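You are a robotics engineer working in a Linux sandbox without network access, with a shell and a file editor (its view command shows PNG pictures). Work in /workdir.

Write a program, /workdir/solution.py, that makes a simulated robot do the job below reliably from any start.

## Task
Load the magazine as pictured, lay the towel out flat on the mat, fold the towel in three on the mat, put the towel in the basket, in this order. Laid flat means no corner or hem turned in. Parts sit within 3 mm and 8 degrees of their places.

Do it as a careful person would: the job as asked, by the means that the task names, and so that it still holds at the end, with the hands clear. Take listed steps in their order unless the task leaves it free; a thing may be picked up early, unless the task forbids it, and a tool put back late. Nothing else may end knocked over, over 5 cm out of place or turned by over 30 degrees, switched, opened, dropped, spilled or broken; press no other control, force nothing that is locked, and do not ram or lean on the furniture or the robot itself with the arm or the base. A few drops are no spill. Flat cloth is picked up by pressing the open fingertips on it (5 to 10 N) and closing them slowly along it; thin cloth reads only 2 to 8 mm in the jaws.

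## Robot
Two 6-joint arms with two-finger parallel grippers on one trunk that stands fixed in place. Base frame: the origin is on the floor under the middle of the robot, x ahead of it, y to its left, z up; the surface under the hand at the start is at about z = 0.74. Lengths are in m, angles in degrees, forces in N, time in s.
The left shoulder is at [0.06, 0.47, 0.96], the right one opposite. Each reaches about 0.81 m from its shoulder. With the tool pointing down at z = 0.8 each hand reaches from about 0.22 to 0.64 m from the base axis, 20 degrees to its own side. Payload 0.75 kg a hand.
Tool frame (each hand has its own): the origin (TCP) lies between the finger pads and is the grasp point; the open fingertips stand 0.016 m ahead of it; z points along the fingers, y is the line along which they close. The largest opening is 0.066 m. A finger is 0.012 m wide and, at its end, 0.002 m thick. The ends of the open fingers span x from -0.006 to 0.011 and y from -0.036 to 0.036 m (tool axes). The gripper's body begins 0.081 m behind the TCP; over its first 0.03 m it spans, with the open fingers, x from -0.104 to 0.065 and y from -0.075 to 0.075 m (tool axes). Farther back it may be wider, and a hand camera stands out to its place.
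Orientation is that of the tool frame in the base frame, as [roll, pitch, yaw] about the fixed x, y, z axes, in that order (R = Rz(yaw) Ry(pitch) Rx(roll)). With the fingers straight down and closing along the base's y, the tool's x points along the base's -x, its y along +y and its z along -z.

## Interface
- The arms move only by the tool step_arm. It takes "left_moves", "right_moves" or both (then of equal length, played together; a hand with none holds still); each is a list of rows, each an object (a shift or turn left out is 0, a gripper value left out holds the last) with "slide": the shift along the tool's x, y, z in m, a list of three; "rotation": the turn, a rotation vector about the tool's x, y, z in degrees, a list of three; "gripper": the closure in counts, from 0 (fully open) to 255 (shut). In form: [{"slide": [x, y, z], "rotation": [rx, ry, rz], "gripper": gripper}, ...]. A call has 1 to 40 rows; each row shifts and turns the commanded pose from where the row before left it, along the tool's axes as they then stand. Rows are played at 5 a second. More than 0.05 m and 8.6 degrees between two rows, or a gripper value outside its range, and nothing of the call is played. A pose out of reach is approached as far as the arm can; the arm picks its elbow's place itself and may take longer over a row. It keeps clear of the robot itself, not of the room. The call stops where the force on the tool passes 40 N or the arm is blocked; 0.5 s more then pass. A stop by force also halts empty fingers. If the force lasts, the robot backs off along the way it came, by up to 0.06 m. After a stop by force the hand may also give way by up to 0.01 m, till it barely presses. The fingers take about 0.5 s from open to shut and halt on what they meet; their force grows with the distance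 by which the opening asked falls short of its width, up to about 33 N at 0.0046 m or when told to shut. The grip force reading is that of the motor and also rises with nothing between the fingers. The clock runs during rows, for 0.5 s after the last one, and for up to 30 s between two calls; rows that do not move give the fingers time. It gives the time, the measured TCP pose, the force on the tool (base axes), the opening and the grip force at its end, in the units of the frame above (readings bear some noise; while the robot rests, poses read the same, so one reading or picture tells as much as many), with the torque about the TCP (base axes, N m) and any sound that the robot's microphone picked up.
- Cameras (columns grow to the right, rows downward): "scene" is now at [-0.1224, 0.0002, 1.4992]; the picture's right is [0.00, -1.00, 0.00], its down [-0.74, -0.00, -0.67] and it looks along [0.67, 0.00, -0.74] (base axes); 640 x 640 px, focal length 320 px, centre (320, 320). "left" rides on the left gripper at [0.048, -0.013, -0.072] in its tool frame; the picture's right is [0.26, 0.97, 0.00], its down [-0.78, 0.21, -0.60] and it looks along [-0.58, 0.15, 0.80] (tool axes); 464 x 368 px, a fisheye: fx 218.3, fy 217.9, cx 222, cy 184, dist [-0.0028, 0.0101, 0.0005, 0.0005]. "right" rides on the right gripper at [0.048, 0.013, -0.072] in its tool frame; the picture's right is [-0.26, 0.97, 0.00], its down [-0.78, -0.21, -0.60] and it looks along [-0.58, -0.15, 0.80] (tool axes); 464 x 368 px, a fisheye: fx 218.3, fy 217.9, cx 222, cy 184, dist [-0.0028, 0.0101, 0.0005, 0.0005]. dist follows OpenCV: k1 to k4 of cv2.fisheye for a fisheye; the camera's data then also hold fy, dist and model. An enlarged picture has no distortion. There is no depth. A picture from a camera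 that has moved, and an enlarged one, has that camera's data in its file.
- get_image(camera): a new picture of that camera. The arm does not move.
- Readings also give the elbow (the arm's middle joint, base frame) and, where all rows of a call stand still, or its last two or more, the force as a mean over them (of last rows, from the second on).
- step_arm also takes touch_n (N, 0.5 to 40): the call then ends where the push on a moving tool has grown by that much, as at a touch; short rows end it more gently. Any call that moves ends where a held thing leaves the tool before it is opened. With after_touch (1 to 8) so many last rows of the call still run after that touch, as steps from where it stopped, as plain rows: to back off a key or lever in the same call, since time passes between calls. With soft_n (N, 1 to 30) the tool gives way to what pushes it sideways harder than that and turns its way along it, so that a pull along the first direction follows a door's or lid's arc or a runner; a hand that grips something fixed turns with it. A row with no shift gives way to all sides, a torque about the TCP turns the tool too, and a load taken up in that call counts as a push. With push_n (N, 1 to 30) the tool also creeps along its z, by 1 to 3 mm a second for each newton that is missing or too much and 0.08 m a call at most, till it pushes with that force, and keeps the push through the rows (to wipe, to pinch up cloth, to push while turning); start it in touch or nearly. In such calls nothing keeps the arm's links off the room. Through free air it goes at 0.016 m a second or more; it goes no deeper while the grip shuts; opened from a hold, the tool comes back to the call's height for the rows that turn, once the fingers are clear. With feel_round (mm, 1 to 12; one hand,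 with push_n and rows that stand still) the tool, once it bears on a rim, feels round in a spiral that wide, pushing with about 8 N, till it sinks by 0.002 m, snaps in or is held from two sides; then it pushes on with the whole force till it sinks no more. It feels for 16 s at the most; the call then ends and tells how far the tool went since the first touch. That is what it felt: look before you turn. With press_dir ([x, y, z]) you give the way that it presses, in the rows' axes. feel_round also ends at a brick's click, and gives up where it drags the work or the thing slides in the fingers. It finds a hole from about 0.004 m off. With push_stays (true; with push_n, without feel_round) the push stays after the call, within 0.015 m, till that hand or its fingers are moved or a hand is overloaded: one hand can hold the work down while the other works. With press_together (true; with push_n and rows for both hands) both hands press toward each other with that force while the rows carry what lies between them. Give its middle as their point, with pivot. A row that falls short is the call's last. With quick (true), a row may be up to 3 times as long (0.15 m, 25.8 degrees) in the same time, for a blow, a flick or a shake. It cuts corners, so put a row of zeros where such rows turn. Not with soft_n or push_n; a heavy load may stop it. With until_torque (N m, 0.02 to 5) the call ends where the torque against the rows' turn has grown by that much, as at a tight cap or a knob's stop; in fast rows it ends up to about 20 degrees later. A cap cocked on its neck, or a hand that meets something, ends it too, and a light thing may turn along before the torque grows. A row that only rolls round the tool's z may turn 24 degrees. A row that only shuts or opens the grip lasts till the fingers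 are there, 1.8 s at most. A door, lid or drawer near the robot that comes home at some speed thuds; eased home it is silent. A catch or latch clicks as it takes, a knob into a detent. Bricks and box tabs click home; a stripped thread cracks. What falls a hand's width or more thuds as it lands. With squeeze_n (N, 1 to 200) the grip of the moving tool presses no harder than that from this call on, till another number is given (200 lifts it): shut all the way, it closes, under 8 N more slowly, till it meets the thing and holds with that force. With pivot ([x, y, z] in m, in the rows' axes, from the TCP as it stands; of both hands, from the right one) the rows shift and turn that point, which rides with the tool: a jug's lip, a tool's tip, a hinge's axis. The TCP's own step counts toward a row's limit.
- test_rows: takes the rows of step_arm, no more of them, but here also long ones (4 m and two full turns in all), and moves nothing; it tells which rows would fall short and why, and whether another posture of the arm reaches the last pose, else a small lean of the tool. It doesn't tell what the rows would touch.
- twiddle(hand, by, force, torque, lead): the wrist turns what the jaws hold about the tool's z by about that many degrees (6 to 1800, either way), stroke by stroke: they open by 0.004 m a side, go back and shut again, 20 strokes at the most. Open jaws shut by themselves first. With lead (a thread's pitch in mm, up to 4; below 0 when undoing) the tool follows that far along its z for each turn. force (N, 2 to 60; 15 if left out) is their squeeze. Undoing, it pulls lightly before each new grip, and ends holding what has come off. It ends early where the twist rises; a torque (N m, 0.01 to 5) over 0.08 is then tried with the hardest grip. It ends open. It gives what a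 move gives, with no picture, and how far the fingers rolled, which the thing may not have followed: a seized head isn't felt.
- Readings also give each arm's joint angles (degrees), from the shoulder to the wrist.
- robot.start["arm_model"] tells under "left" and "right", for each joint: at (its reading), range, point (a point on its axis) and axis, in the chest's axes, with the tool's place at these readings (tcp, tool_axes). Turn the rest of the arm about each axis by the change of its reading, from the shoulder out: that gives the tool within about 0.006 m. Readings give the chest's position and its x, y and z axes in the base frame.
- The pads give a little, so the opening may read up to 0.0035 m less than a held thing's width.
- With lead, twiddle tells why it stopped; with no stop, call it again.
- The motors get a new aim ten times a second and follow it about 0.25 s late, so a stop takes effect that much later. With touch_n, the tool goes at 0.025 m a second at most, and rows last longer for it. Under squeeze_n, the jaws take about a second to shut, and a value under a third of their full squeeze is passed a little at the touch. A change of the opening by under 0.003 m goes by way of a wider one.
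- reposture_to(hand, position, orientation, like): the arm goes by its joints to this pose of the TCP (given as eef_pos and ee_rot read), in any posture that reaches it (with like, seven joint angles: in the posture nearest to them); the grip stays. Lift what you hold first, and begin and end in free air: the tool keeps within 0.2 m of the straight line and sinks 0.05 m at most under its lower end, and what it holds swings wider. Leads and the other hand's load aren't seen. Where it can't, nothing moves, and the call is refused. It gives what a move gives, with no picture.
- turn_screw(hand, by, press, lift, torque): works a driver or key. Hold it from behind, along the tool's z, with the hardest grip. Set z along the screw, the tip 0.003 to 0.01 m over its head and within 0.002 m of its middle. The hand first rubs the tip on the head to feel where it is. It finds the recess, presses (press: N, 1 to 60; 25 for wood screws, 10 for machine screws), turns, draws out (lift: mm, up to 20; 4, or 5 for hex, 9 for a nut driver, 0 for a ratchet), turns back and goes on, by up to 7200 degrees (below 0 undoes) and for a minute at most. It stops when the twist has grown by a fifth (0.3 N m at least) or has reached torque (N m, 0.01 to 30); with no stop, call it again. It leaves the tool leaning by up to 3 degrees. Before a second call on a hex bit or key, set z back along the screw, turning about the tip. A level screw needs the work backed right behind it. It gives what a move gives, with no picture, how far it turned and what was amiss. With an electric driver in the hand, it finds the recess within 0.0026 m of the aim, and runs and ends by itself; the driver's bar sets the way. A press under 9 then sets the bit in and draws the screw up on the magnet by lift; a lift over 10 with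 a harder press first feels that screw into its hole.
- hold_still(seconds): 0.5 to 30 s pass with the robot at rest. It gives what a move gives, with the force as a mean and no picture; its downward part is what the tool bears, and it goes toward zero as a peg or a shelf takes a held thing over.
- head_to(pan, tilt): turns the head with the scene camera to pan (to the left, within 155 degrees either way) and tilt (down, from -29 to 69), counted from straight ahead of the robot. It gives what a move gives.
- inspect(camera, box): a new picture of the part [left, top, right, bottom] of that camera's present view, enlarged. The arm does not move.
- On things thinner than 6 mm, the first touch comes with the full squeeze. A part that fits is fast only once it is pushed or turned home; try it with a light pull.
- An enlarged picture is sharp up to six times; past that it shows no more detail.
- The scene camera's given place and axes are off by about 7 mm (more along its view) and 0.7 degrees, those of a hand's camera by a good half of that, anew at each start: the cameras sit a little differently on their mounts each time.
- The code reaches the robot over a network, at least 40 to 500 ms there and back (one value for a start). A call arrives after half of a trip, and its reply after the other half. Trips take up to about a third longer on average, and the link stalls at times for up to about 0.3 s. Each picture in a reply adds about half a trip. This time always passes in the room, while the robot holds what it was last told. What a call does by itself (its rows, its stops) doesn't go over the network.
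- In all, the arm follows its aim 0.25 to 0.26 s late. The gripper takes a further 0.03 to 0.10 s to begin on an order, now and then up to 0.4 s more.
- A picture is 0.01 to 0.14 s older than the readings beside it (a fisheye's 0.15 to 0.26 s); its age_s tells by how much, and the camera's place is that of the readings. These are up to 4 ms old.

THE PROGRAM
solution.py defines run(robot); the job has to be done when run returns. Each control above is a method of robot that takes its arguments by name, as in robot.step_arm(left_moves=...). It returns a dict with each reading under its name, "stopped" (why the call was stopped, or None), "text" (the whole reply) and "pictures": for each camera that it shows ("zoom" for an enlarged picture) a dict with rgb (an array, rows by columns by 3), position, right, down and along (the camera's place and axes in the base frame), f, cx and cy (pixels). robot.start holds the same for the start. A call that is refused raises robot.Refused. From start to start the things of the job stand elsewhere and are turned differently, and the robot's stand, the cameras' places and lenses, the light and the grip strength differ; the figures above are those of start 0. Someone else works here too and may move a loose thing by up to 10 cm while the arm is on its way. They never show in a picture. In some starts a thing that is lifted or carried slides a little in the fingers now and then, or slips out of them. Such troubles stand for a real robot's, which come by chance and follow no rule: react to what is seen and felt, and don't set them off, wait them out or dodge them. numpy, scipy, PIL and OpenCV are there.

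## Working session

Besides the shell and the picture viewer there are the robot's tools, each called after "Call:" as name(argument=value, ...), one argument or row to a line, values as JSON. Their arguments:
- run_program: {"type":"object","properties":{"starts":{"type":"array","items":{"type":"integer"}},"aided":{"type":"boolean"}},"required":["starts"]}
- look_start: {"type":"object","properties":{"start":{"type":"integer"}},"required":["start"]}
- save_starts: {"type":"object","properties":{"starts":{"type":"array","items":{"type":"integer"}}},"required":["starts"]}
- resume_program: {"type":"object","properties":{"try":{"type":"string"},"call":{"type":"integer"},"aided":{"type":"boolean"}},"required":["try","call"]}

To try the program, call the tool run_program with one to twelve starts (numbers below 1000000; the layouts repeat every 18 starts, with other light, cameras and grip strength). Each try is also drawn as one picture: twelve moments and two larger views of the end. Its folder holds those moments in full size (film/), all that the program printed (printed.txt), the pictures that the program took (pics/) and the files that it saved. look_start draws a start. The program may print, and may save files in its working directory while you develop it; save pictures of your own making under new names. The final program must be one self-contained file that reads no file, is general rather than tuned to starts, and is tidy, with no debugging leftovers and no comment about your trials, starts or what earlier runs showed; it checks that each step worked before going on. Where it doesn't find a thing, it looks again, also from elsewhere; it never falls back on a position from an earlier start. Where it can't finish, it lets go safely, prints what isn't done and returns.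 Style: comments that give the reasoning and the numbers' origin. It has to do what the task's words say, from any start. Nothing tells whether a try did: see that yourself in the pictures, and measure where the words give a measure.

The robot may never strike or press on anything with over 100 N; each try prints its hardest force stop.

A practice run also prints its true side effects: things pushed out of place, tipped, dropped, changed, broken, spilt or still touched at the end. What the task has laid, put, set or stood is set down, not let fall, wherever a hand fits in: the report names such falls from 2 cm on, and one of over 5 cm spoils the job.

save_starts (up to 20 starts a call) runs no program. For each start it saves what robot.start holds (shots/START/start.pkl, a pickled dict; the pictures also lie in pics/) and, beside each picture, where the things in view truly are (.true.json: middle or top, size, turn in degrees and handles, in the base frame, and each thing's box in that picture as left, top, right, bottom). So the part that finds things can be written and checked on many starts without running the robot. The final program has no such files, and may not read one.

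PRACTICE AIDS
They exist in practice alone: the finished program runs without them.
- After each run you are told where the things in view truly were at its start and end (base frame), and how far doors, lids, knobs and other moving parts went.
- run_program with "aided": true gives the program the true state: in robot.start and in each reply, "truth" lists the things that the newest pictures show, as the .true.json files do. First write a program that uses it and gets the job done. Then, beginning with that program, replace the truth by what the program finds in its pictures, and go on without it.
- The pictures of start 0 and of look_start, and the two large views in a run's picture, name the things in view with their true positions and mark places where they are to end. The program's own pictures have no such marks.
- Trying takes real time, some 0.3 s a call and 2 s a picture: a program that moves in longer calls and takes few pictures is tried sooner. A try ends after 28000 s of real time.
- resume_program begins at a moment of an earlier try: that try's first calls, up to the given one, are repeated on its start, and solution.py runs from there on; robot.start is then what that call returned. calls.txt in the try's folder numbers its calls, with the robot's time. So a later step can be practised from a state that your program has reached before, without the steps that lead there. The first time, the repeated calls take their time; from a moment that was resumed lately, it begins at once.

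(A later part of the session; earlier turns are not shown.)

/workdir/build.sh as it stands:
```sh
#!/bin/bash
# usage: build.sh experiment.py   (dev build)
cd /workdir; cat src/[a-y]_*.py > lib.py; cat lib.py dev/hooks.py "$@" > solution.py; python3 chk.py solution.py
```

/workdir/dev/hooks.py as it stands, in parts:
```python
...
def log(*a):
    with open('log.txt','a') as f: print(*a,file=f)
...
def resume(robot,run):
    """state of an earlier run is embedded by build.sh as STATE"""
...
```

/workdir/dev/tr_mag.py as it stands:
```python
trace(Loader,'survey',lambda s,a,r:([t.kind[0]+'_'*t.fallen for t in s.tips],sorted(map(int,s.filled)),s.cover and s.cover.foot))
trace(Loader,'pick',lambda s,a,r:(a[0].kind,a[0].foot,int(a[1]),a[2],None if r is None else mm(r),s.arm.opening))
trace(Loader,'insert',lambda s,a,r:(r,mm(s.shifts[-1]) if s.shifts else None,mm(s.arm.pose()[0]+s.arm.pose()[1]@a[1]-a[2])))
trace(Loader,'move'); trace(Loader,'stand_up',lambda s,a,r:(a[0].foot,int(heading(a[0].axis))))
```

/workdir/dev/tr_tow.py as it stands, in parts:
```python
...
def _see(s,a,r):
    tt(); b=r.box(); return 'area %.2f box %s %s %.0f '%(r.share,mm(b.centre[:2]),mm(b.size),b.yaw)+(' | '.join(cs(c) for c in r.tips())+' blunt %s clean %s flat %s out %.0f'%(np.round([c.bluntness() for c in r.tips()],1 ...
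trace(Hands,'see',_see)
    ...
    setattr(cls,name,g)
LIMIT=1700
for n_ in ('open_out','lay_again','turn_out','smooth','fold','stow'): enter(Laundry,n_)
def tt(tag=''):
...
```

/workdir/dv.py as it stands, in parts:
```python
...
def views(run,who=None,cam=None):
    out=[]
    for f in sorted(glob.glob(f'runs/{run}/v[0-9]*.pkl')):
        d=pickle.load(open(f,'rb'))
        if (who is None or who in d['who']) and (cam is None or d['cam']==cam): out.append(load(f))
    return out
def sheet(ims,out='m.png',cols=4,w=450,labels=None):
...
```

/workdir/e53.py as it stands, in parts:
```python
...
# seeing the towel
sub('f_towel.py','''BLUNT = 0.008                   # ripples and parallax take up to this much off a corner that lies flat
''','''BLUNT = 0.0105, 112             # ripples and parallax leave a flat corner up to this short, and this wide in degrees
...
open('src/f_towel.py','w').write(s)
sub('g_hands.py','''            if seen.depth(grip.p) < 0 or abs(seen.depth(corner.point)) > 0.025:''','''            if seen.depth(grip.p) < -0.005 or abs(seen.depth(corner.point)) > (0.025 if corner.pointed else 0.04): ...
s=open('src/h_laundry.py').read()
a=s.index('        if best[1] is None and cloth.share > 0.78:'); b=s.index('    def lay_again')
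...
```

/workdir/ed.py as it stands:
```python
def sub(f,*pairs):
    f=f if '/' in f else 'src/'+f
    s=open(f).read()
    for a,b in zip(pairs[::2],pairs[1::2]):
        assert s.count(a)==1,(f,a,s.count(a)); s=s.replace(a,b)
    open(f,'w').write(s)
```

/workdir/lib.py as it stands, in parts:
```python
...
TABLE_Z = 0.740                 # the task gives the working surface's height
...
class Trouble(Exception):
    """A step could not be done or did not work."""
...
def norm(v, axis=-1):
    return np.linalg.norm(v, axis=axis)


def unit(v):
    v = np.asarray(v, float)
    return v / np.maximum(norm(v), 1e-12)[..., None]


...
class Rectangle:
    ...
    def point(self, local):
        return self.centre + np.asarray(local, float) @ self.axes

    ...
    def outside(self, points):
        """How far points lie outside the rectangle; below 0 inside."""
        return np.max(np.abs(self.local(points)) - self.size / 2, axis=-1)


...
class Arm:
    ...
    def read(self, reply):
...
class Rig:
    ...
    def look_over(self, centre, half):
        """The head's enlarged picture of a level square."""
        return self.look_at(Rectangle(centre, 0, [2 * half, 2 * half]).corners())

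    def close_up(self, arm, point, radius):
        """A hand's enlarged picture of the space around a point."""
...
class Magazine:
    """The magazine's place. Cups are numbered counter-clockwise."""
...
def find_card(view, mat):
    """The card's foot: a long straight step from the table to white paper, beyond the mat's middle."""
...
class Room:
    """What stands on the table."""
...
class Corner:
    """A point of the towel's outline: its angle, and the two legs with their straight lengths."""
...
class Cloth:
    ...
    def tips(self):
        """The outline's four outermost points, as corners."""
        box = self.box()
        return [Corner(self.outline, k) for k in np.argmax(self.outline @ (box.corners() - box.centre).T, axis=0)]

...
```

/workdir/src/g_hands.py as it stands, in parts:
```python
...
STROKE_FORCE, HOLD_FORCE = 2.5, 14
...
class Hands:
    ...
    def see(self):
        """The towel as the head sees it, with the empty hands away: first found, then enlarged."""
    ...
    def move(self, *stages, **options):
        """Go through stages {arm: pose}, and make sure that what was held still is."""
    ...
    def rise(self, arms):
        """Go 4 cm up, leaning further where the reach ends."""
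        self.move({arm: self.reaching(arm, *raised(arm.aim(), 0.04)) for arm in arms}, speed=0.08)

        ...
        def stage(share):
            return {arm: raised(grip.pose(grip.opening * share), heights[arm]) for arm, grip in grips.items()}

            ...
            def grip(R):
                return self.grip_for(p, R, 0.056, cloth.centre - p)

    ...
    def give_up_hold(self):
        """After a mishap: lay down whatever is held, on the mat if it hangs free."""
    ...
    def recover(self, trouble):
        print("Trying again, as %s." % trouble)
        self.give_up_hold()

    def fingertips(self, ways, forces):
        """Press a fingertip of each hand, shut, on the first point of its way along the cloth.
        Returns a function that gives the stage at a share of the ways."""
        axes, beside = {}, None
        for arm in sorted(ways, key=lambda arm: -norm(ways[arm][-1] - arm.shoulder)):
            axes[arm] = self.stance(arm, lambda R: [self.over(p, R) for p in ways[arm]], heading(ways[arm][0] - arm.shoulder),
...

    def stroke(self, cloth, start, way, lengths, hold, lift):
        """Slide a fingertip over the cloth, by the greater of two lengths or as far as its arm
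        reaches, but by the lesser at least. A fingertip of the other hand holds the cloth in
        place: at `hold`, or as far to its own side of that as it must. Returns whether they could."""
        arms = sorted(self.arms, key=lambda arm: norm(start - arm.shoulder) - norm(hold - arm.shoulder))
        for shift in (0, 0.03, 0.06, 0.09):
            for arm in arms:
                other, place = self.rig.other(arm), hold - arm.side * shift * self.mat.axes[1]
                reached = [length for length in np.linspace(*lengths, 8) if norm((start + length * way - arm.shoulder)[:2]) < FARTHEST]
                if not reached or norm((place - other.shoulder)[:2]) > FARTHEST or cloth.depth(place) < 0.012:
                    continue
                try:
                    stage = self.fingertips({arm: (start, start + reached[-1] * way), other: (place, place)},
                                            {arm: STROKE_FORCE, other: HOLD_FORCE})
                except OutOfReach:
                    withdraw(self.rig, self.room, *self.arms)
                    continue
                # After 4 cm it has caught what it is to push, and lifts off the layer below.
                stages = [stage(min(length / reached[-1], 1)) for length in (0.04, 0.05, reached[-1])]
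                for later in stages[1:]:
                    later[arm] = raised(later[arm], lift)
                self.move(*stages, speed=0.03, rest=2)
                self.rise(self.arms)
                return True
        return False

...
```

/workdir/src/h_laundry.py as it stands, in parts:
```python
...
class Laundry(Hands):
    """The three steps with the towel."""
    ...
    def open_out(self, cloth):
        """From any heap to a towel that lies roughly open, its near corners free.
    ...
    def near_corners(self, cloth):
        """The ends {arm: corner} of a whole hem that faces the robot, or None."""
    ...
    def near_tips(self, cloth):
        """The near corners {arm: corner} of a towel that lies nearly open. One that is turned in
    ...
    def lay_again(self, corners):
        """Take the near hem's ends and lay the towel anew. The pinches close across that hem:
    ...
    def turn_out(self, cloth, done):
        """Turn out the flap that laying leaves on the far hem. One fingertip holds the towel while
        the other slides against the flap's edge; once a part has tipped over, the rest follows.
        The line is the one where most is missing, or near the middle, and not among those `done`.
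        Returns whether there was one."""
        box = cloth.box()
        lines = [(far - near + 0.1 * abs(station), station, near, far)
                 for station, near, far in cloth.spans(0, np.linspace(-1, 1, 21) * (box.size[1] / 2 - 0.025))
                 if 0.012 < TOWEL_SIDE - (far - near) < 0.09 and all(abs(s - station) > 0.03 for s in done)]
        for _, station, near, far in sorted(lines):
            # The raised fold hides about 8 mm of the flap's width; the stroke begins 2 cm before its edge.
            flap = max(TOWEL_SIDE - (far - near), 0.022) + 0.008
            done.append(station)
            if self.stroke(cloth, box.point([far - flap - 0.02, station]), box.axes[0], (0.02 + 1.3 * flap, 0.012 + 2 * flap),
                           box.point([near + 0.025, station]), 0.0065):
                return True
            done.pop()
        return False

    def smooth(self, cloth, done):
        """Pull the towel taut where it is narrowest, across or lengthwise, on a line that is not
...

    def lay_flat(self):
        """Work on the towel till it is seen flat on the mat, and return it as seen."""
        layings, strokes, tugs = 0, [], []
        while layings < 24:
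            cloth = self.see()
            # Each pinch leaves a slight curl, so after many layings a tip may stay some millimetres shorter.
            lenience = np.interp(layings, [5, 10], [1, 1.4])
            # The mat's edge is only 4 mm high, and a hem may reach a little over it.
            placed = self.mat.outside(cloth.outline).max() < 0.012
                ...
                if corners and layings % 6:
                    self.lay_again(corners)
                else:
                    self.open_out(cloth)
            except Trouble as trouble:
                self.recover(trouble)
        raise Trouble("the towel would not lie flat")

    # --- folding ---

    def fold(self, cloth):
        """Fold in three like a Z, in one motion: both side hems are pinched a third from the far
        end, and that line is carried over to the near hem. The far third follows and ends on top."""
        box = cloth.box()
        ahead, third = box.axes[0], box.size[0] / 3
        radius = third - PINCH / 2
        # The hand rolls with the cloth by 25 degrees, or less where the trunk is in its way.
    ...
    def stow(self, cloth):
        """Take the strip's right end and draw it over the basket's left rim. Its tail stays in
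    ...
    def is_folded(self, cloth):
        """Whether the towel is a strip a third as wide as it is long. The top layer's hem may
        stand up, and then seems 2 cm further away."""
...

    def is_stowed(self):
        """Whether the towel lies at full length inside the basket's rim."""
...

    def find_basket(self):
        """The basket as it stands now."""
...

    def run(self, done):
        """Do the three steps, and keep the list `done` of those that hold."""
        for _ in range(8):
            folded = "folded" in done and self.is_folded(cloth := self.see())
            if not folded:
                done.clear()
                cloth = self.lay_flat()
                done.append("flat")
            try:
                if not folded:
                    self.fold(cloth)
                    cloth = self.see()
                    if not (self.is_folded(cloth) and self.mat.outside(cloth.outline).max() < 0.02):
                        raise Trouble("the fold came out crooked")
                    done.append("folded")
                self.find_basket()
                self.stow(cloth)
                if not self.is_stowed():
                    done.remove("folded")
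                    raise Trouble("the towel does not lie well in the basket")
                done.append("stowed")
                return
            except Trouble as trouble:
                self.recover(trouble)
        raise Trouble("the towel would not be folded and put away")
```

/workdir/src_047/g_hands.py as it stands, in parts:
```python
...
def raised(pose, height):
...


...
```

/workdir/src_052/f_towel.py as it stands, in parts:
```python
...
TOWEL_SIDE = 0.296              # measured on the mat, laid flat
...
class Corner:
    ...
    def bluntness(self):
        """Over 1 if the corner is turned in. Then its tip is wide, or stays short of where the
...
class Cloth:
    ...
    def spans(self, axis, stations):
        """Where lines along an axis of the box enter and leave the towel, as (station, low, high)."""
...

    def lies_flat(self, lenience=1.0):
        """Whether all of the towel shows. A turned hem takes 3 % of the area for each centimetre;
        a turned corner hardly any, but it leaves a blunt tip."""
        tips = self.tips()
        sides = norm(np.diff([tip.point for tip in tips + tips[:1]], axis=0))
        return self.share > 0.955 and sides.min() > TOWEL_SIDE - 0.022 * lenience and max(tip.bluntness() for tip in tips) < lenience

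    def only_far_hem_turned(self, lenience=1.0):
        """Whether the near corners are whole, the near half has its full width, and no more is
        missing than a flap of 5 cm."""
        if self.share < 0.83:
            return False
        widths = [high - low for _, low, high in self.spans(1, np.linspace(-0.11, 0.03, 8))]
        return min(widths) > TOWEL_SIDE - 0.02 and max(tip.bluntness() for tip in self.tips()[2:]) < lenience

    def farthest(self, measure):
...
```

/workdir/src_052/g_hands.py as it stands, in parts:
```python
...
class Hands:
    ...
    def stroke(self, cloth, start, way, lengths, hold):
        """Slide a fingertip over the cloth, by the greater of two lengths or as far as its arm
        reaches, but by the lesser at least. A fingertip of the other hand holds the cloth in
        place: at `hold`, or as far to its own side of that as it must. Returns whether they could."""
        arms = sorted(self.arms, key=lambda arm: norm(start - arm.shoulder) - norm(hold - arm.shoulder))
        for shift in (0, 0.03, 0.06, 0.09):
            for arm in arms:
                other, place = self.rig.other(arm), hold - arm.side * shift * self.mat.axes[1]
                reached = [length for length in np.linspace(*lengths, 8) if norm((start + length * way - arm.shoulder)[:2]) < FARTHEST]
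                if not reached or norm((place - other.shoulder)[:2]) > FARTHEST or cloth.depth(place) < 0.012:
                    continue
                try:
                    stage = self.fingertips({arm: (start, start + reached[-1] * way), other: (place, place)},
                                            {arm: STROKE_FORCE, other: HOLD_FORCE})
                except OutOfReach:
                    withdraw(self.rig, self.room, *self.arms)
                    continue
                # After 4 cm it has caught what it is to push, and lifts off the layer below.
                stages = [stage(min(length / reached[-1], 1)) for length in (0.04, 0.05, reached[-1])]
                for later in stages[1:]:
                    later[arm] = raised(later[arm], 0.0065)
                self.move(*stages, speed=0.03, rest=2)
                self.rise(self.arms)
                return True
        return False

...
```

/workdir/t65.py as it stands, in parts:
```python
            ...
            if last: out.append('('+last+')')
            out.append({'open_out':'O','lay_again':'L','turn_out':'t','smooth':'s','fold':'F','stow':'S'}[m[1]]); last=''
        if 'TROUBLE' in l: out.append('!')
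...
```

View /workdir/m.png

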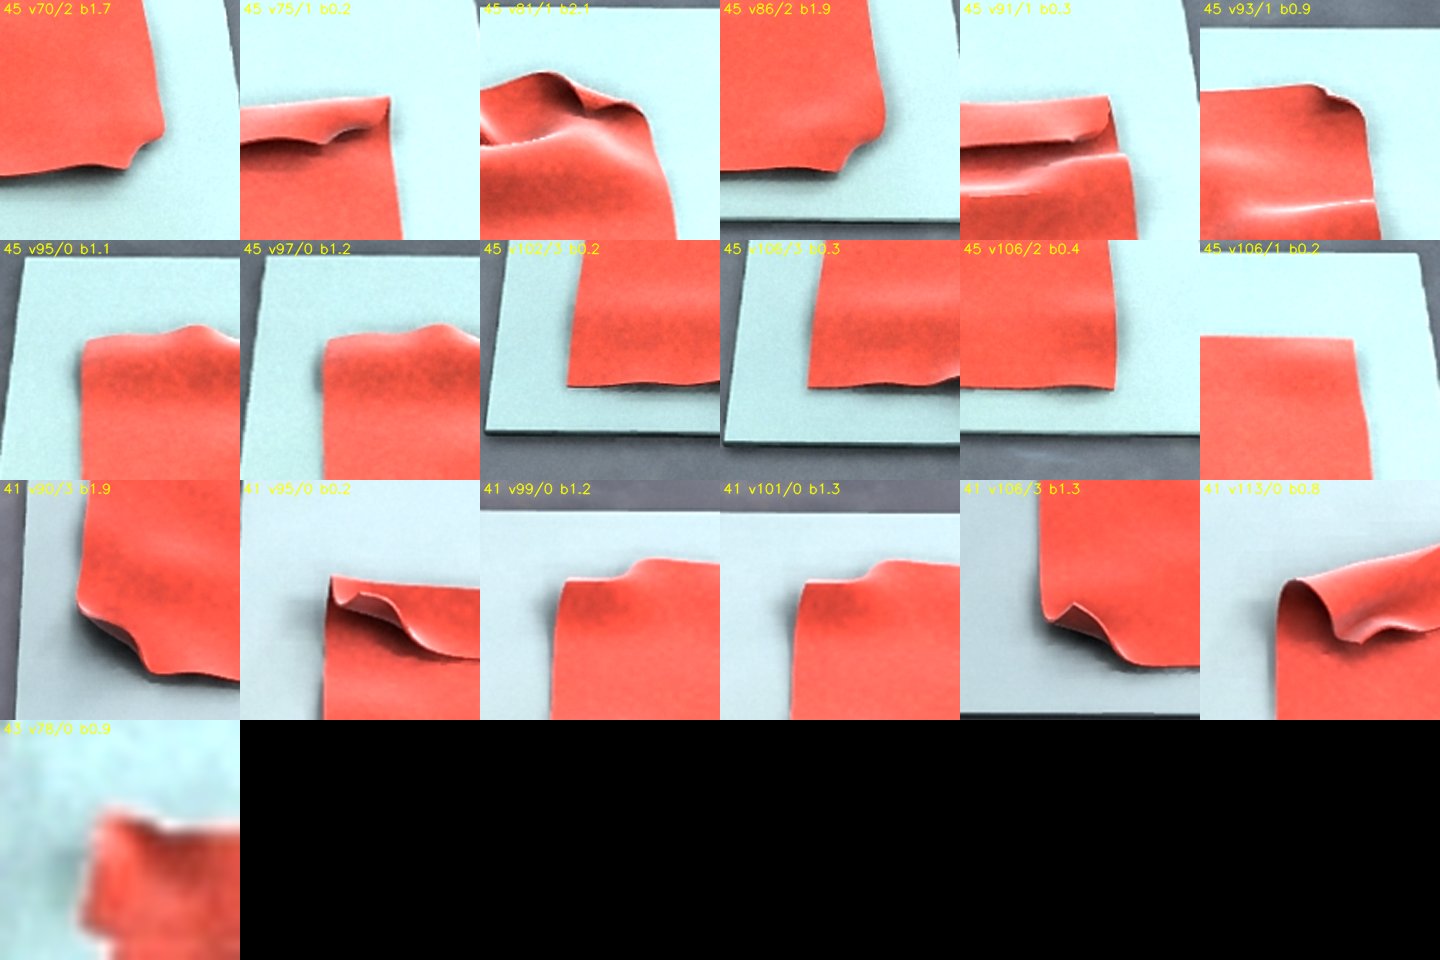

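```bash
cd /workdir; python3 - <<'E'
from ed import sub
sub('g_hands.py',
"""    def stroke(self, cloth, start, way, lengths, hold, lift):
        \"\"\"Slide a fingertip over the cloth, by the greater of two lengths or as far as its arm
        reaches, but by the lesser at least. A fingertip of the other hand holds the cloth in
        place: at `hold`, or as far to its own side of that as it must. Returns whether they could.\"\"\"
""","""    def stroke(self, cloth, start, way, lengths, hold, pressed):
        \"\"\"Slide a fingertip over the cloth, by the greater of two lengths or as far as its arm
        reaches, but by the lesser at least. It bears on the cloth for the first stretch, `pressed`,
        and then just clears it. A fingertip of the other hand holds the cloth in place: at `hold`,
        or as far to its own side of that as it must. Returns whether they could.\"\"\"
""",
"""                # After 4 cm it has caught what it is to push, and lifts off the layer below.
                stages = [stage(min(length / reached[-1], 1)) for length in (0.04, 0.05, reached[-1])]
""","""                stages = [stage(min(length / reached[-1], 1)) for length in (pressed, 1.25 * pressed, reached[-1])]
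""",
"later[arm] = raised(later[arm], lift)","later[arm] = raised(later[arm], 0.0065)")
sub('h_laundry.py',
"""box.point([near + 0.025, station]), 0.0065):""","""box.point([near + 0.025, station]), 0.04):""")
E
cat > dev/e33.py <<'E'
def main(robot):
    rig,mat=resume(robot,None)
    room=Room.__new__(Room); room.mat=mat; room.card=find_card(rig.scene,mat); room.magazine=Magazine(mat.centre[0]+0.07,mat.centre[1]+0.288,0); room.basket=find_basket(rig.scene)
    room.posts=[(room.magazine.centre,0.064,TABLE_Z+0.056,0)]
    H=Laundry(rig,room)
    cloth=H.see(); tip=max(cloth.tips()[2:],key=Corner.bluntness); inward=unit(cloth.centre-tip.point)
    log('sweep',H.stroke(cloth,tip.point+0.04*inward,-inward,(0.06,0.065),cloth.centre+0.03*inward,0))
    cloth=H.see(); tip=max(cloth.tips()[2:],key=Corner.bluntness); inward=unit(cloth.centre-tip.point)
    a=rig.right; stage=H.fingertips({a:(tip.point+0.025*inward,tip.point+0.06*inward)},{a:2})
    H.move(stage(1),speed=0.03,rest=2); rig.close_up(a,tip.point,0.06); rig.look_over(tip.point,0.08); H.rise([a])
    H.see()
E
./build.sh dev/st.py dev/tr_tow.py dev/e33.py
```

```text
(no output)
```

Call:
resume_program(
  try="052_start45",
  call=301,
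)

```text
start 45: the program ran to its end; ended at 547 s after 44 calls; force stops 0; side effects: none; picture: runs/054_start45/film.png
truly, at the start (base frame, m): plain weld tip middle [0.314, 0.238, 0.751], turned 111.0 degrees; plain weld tip middle [0.317, 0.282, 0.751], turned -37.0 degrees; plain weld tip middle [0.281, 0.539, 0.751], turned -37.0 degrees; plain weld tip middle [0.491, 0.401, 0.751], turned 167.0 degrees; plain weld tip middle [0.395, 0.302, 0.751], turned -171.0 degrees; coated weld tip middle [0.389, 0.246, 0.751], turned -81.0 degrees; coated weld tip middle [0.532, 0.379, 0.751], turned 155.0 degrees; coated weld tip middle [0.416, 0.404, 0.751], turned -46.0 degrees; coated weld tip middle [0.337, 0.358, 0.751], turned -165.0 degrees; coated weld tip middle [0.29, 0.338, 0.751], turned -124.0 degrees; magazine cover middle [0.654, 0.415, 0.75], turned -61.0 degrees; towel middle [0.388, -0.425, 0.758], its own corners [[0.4, -0.396, 0.745], [0.428, -0.503, 0.741], [0.435, -0.525, 0.743], [0.286, -0.363, 0.743]], 31% lying open; mat top [0.47, -0.025, 0.744], turned -90.0 degrees; basket top [0.738, -0.393, 0.744], turned -103.0 degrees
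truly, at the end (base frame, m): magazine cover middle [0.539, 0.262, 0.798], turned -61.0 degrees; towel middle [0.456, -0.026, 0.747], its own corners [[0.312, 0.115, 0.745], [0.359, -0.145, 0.748], [0.525, -0.168, 0.753], [0.544, 0.122, 0.751]], 82% lying open; mat top [0.47, -0.025, 0.744], turned -90.0 degrees; basket top [0.738, -0.393, 0.744], turned -103.0 degrees
wall 124
```

```bash
cd /workdir; cut -c1-260 runs/054_start45/log.txt; python3 - <<'E'
from dv import *
V=[v for v in views('054_start45') if v.who[-1]=='enlarge']; sheet(V[1:],cols=4,w=450)
E
```

```text
[479 #5 v3] see area 0.87 box [443.7 -36.5] [274.2 295.6] 1 (578,110) 87° 133/275 | (570,-181) 89° 43/92 | (335,-183) 129° 29/196 | (305,107) 89° 276/192 blunt [0.2 0.5 1.8 0.1] clean False flat False out -16
[502 #16 v3] press [('r', np.float64(-4.7), np.float64(4.2), np.float64(12.5)), ('l', np.float64(-18.8), np.float64(18.8), np.float64(20.7))]
sweep True
[520 #24 v5] see area 0.85 box [445.7 -37.7] [268.9 294.8] 1 (575,110) 88° 112/268 | (570,-180) 91° 43/85 | (334,-184) 129° 28/197 | (310,103) 87° 188/79 blunt [0.2 0.7 1.8 0.1] clean False flat False out -21
[535 #33 v5] press [('r', np.float64(-3.7), np.float64(4.3), np.float64(10.8))]
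[546 #41 v9] see area 0.83 box [445.2 -36.7] [268.5 295.4] 0 (575,110) 88° 104/225 | (570,-181) 91° 43/83 | (354,-171) 135° 36/35 | (310,103) 88° 222/81 blunt [0.1 0.6 2.1 0.1] clean False flat False out -21
```

View /workdir/m.png

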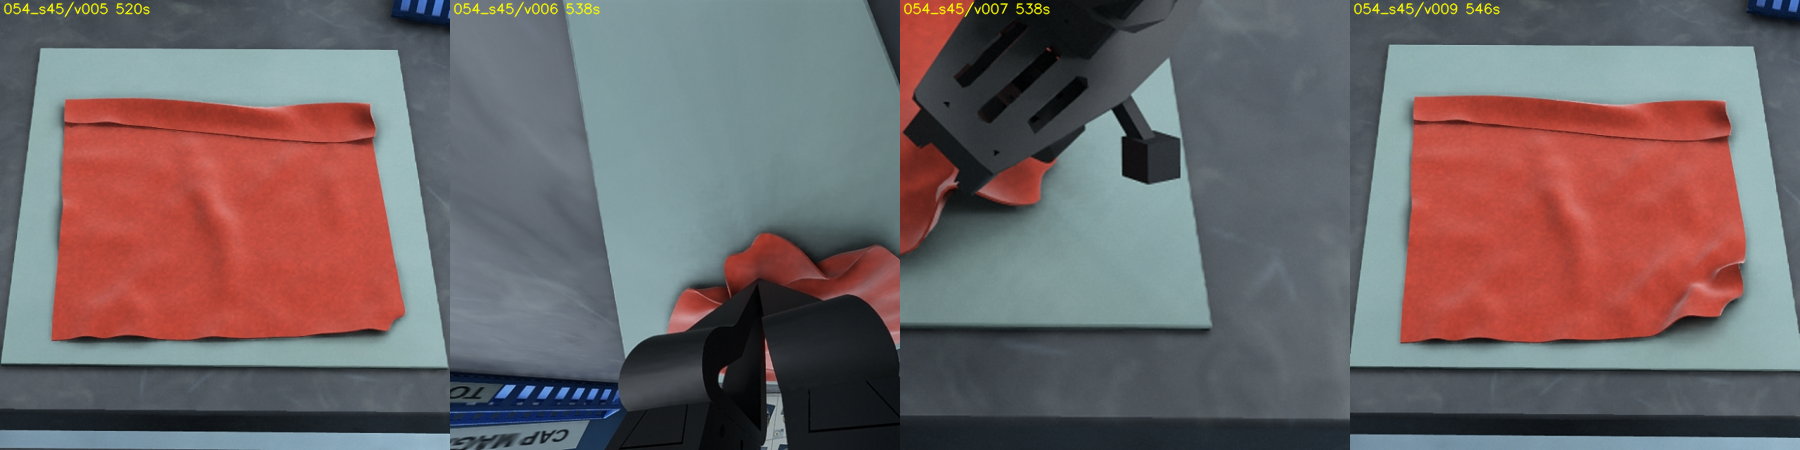

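```bash
cd /workdir; python3 - <<'E'
from ed import sub
sub('g_hands.py',
"{arm: STROKE_FORCE, other: HOLD_FORCE})","{arm: STROKE_FORCE, other: HOLD_FORCE if pressed else STROKE_FORCE})",
"""        print("Trying again, as %s." % trouble)
        self.give_up_hold()
""","""        print("Trying again, as %s." % trouble)
        try:
            self.give_up_hold()
        except Trouble as further:
            print("Letting go where the hands are, as %s." % further)
            for arm in self.arms:
                self.rig.grip(arm, 0.03, 2)
""")
sub('f_towel.py',
"""        return self.share > 0.955 and sides.min()""","""        return self.share > 1 - 0.032 * lenience and sides.min()""",
"""    def only_far_hem_turned(self, lenience=1.0):
        \"\"\"Whether the near corners are whole, the near half has its full width, and no more is
        missing than a flap of 5 cm.\"\"\"
        if self.share < 0.83:
            return False
        widths = [high - low for _, low, high in self.spans(1, np.linspace(-0.11, 0.03, 8))]
        return min(widths) > TOWEL_SIDE - 0.02 and max(tip.bluntness() for tip in self.tips()[2:]) < lenience
""","""    def is_spread(self):
        \"\"\"Whether the near half has its full width, and no more is missing than a flap of 5 cm.\"\"\"
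        return self.share > 0.83 and all(high - low > TOWEL_SIDE - 0.02 for _, low, high in self.spans(1, np.linspace(-0.1, 0.03, 8)))
""",
"""        \"\"\"The outline's four outermost points, as corners.\"\"\"""","""        \"\"\"The outline's four outermost points, as corners: far left, far right, near right, near left.\"\"\"""")
s=open('src/h_laundry.py').read()
a=s.index("    def lay_flat(self):"); b=s.index("    # --- folding ---")
s=s[:a]+'''    def flick(self, cloth, tips, done):
        """Sweep a fingertip outwards over the first of these corners that is not among those `done`.
        A tip that has curled up stays so even while the towel hangs. Returns whether there was one."""
        for tip in tips:
            if all(norm(tip.point - point) > 0.05 for point in done):
                done.append(tip.point)
                inward = unit(cloth.centre - tip.point)
                return self.stroke(cloth, tip.point + 0.04 * inward, -inward, (0.05, 0.065), cloth.centre, 0)
        return False

    def touch_up(self, cloth, lenience, strokes, flicks, tugs):
        """Mend one fault of a towel that is spread out; the lists note what has been done since
        it was laid. Returns False if there is nothing that a fingertip could do."""
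        tips = cloth.tips()
        blunt = np.array([tip.bluntness() for tip in tips]) / lenience
        if blunt[2:].max() > 1:
            return self.flick(cloth, [tips[k] for k in (2, 3) if blunt[k] > 1], flicks)
        if not cloth.lies_flat(lenience) and len(strokes) < 3 and self.turn_out(cloth, strokes):
            return True
        if cloth.share < 0.94:
            return False
        if self.flick(cloth, [tips[k] for k in (0, 1) if blunt[k] > 1], flicks):
            return True
        return blunt.max() < 1.2 and len(tugs) < 2 and self.smooth(cloth, tugs)

    def lay_flat(self):
        """Work on the towel till it is seen flat on the mat, and return it as seen."""
        layings, mishaps, (strokes, flicks, tugs) = 0, 0, ([], [], [])
        while layings < 24 and mishaps < 20:
            try:
                cloth = self.see()
                # Each pinch leaves a slight curl, so after many layings a tip may stay some millimetres shorter.
                lenience = np.interp(layings, [5, 11], [1, 1.4])
                # The mat's edge is only 4 mm high, and a hem may reach a little over it.
                placed = self.mat.outside(cloth.outline).max() < 0.012
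                flat = placed and cloth.lies_flat(lenience)
                if flat and cloth.share > 0.98:
                    return cloth
                if layings and placed and cloth.is_spread() and self.touch_up(cloth, lenience, strokes, flicks, tugs):
                    continue
                if flat:
                    return cloth
                # A hem that has been held and has not opened the towel was a fold.
                corners = self.near_tips(cloth) if cloth.share > 0.78 else cloth.share > (0.62 if layings else 0.5) and self.near_corners(cloth)
                layings, strokes, flicks, tugs = layings + 1, [], [], []
                # What five layings by the hem have not shaken out, a fresh start may.
                if corners and layings % 6:
                    self.lay_again(corners)
                else:
                    self.open_out(cloth)
            except Trouble as trouble:
                mishaps += 1
                self.recover(trouble)
        raise Trouble("the towel would not lie flat")

'''+s[b:]
a=s.index("    def run(self, done):")
s=s[:a]+'''    def fold_and_stow(self, cloth, done):
        """From a flat or a folded towel on; the list `done` is kept of the steps that hold."""
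        if "folded" not in done:
            self.fold(cloth)
            cloth = self.see()
            if not (self.is_folded(cloth) and self.mat.outside(cloth.outline).max() < 0.02):
                raise Trouble("the fold came out crooked")
            done.append("folded")
        self.find_basket()
        self.stow(cloth)
        if not self.is_stowed():
            done.remove("folded")
            raise Trouble("the towel does not lie well in the basket")
        done.append("stowed")

    def run(self, done):
        """Do the three steps. A fold that has come undone means starting from a flat towel again."""
        for _ in range(8):
            if not ("folded" in done and self.is_folded(cloth := self.see())):
                done.clear()
                cloth = self.lay_flat()
                done.append("flat")
            try:
                return self.fold_and_stow(cloth, done)
            except Trouble as trouble:
                self.recover(trouble)
        raise Trouble("the towel would not be folded and put away")
'''
open('src/h_laundry.py','w').write(s)
sub('dev/tr_tow.py',"r.only_far_hem_turned()","r.is_spread()","'turn_out','smooth'","'turn_out','flick','smooth'","LIMIT=1700","LIMIT=1900")
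E
sed -i "s/'smooth':'s',/'smooth':'s','flick':'f',/" t65.py; ./mkwhole.sh; sed -n '/STEP stow/,$p' runs/052_start43/log.txt | cut -c1-200
```

```text
undefined STATE 2550
[1068 #651 v115] STEP stow
[1079 #658 v116] press [('r', np.float64(-5.0), np.float64(5.1), np.float64(19.9))]
  close [('r', np.float64(65.5), array([2. , 1.4, 4.3]), array([ 3.2,  8.4, -2.4]))]
  close [('r', np.float64(38.4), array([ 3.3, -0.1,  4.4]), array([ -5. , -12.9,  13.3]))]
  close [('r', np.float64(21.3), array([3.2, 1. , 4.7]), array([3.5, 0.7, 5.2]))]
  close [('r', np.float64(9.2), array([ 4.9, -3.1,  3.9]), array([ -2.8, -14.3,  10. ]))]
[1089 #665 v117] pinch right at [ 308.5 -150.4] close 90 lean 24 open 64 -> 9.0 slope -0.4
TROUBLE Trouble("the towel's lowest layer was not caught") ['stow']
[1106 #677 v120] see area 0.34 box [314.9 -26. ] [106.1 298.8] -1 (272,-174) 111° 15/48 d0.82 | (261,-164) 122° 94/15 d0.98 | (264,118) 90° 102/173 d1.16 | (362,122) 88° 203/101 d0.05 | (359,-174) 87°
[1106 #677 v120] is_folded True
[1106 #678 v121] STEP stow
[1117 #685 v122] press [('r', np.float64(-3.4), np.float64(3.6), np.float64(18.4))]
  close [('r', np.float64(65.6), array([2.3, 0.2, 3. ]), array([ 2.5,  8.5, -4.3]))]
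  close [('r', np.float64(37.6), array([ 2.2, -0.8,  2.9]), array([ -3.5, -10.8,  10.3]))]
  close [('r', np.float64(18.2), array([1.9, 0.9, 2.8]), array([1.8, 1.6, 4.8]))]
  close [('r', np.float64(8.7), array([ 3.8, -3.4,  2.5]), array([ -4.4, -13.4,   9.3]))]
[1127 #692 v123] pinch right at [ 305.7 -149.3] close 89 lean 24 open 64 -> 8.2 slope -0.5
TROUBLE Trouble("the towel's lowest layer was not caught") ['stow']
[1143 #704 v126] see area 0.33 box [313.7 -26.9] [105.9 298. ] -1 (282,-172) 128° 4/34 d1.73 | (264,-156) 148° 46/4 d1.75 | (265,119) 89° 106/173 d0.94 | (368,119) 87° 242/106 d0.21 | (350,-176) 104° 
[1143 #704 v126] is_folded True
[1143 #705 v127] STEP stow
[1155 #712 v128] press [('r', np.float64(-2.9), np.float64(2.9), np.float64(17.8))]
  close [('r', np.float64(65.8), array([2.7, 0.5, 2.2]), array([ 3.9,  6.5, -2.2]))]
  close [('r', np.float64(38.4), array([ 3.3, -1.5,  2.2]), array([ -5.6, -13.8,  12.7]))]
  close [('r', np.float64(20.1), array([ 3.3, -2.2,  2. ]), array([1.2, 2. , 8.3]))]
  close [('r', np.float64(3.2), array([ 4.6, -1. ,  2. ]), array([ -3.4, -11.2,   8.3]))]
[1164 #719 v129] pinch right at [ 303.1 -149.7] close 88 lean 24 open 64 -> 3.2 slope -0.3
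[1189 #730 v132] see area 0.30 box [ 690.3 -333.8] [116.9 306.2] -4 (655,-484) 127° 28/4 d1.00 | (637,-479) 126° 26/27 d0.96 | (622,-459) 150° 38/4 d1.26 | (627,-424) 118° 18/41 d0.95 | (630,-413) 125
[1189 #730 v132] is_stowed True
```

```bash
cd /workdir && wc -l src/*.py solution.py && cat mkwhole.sh mk.sh && (./mk.sh 500 | sed 's/open.*stow [0-9/]*//' | grep -v '\[\]$' | tail -20)
```

```text
   206 src/a_geometry.py
   343 src/b_arm.py
   217 src/c_calibration.py
   330 src/d_room.py
   478 src/e_magazine.py
   145 src/f_towel.py
   349 src/g_hands.py
   412 src/h_laundry.py
    36 src/z_main.py
  2644 solution.py
  5160 total
#!/bin/bash
cd /workdir; sed 's/^def run(robot)/def main(robot)/' src/z_main.py > dev/whole.py
cat >> dev/whole.py <<'EOT'
_cal=calibrate
def calibrate(rig):
    mat=_cal(rig); dump_state(rig,mat)
    if 'truth' in rig.robot.start: rig.tshift=mat.centre-[x for x in rig.robot.start['truth'] if x['name']=='mat'][0]['top']
    return mat
EOT
./build.sh dev/tr_mag.py dev/tr_tow.py dev/whole.py
#!/bin/bash
cd /workdir; (python3 mock.py 0,1,2,3,4,5,6,7,8 > o1.txt 2>&1 & python3 mock.py 9,10,11,12,13,14,15,16,17 > o2.txt 2>&1; wait); cat o1.txt o2.txt | cut -c1-${1:-420}
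12 [ 0.57  -0.075] [-0.028  0.022]  ['no turn -0.12']
```

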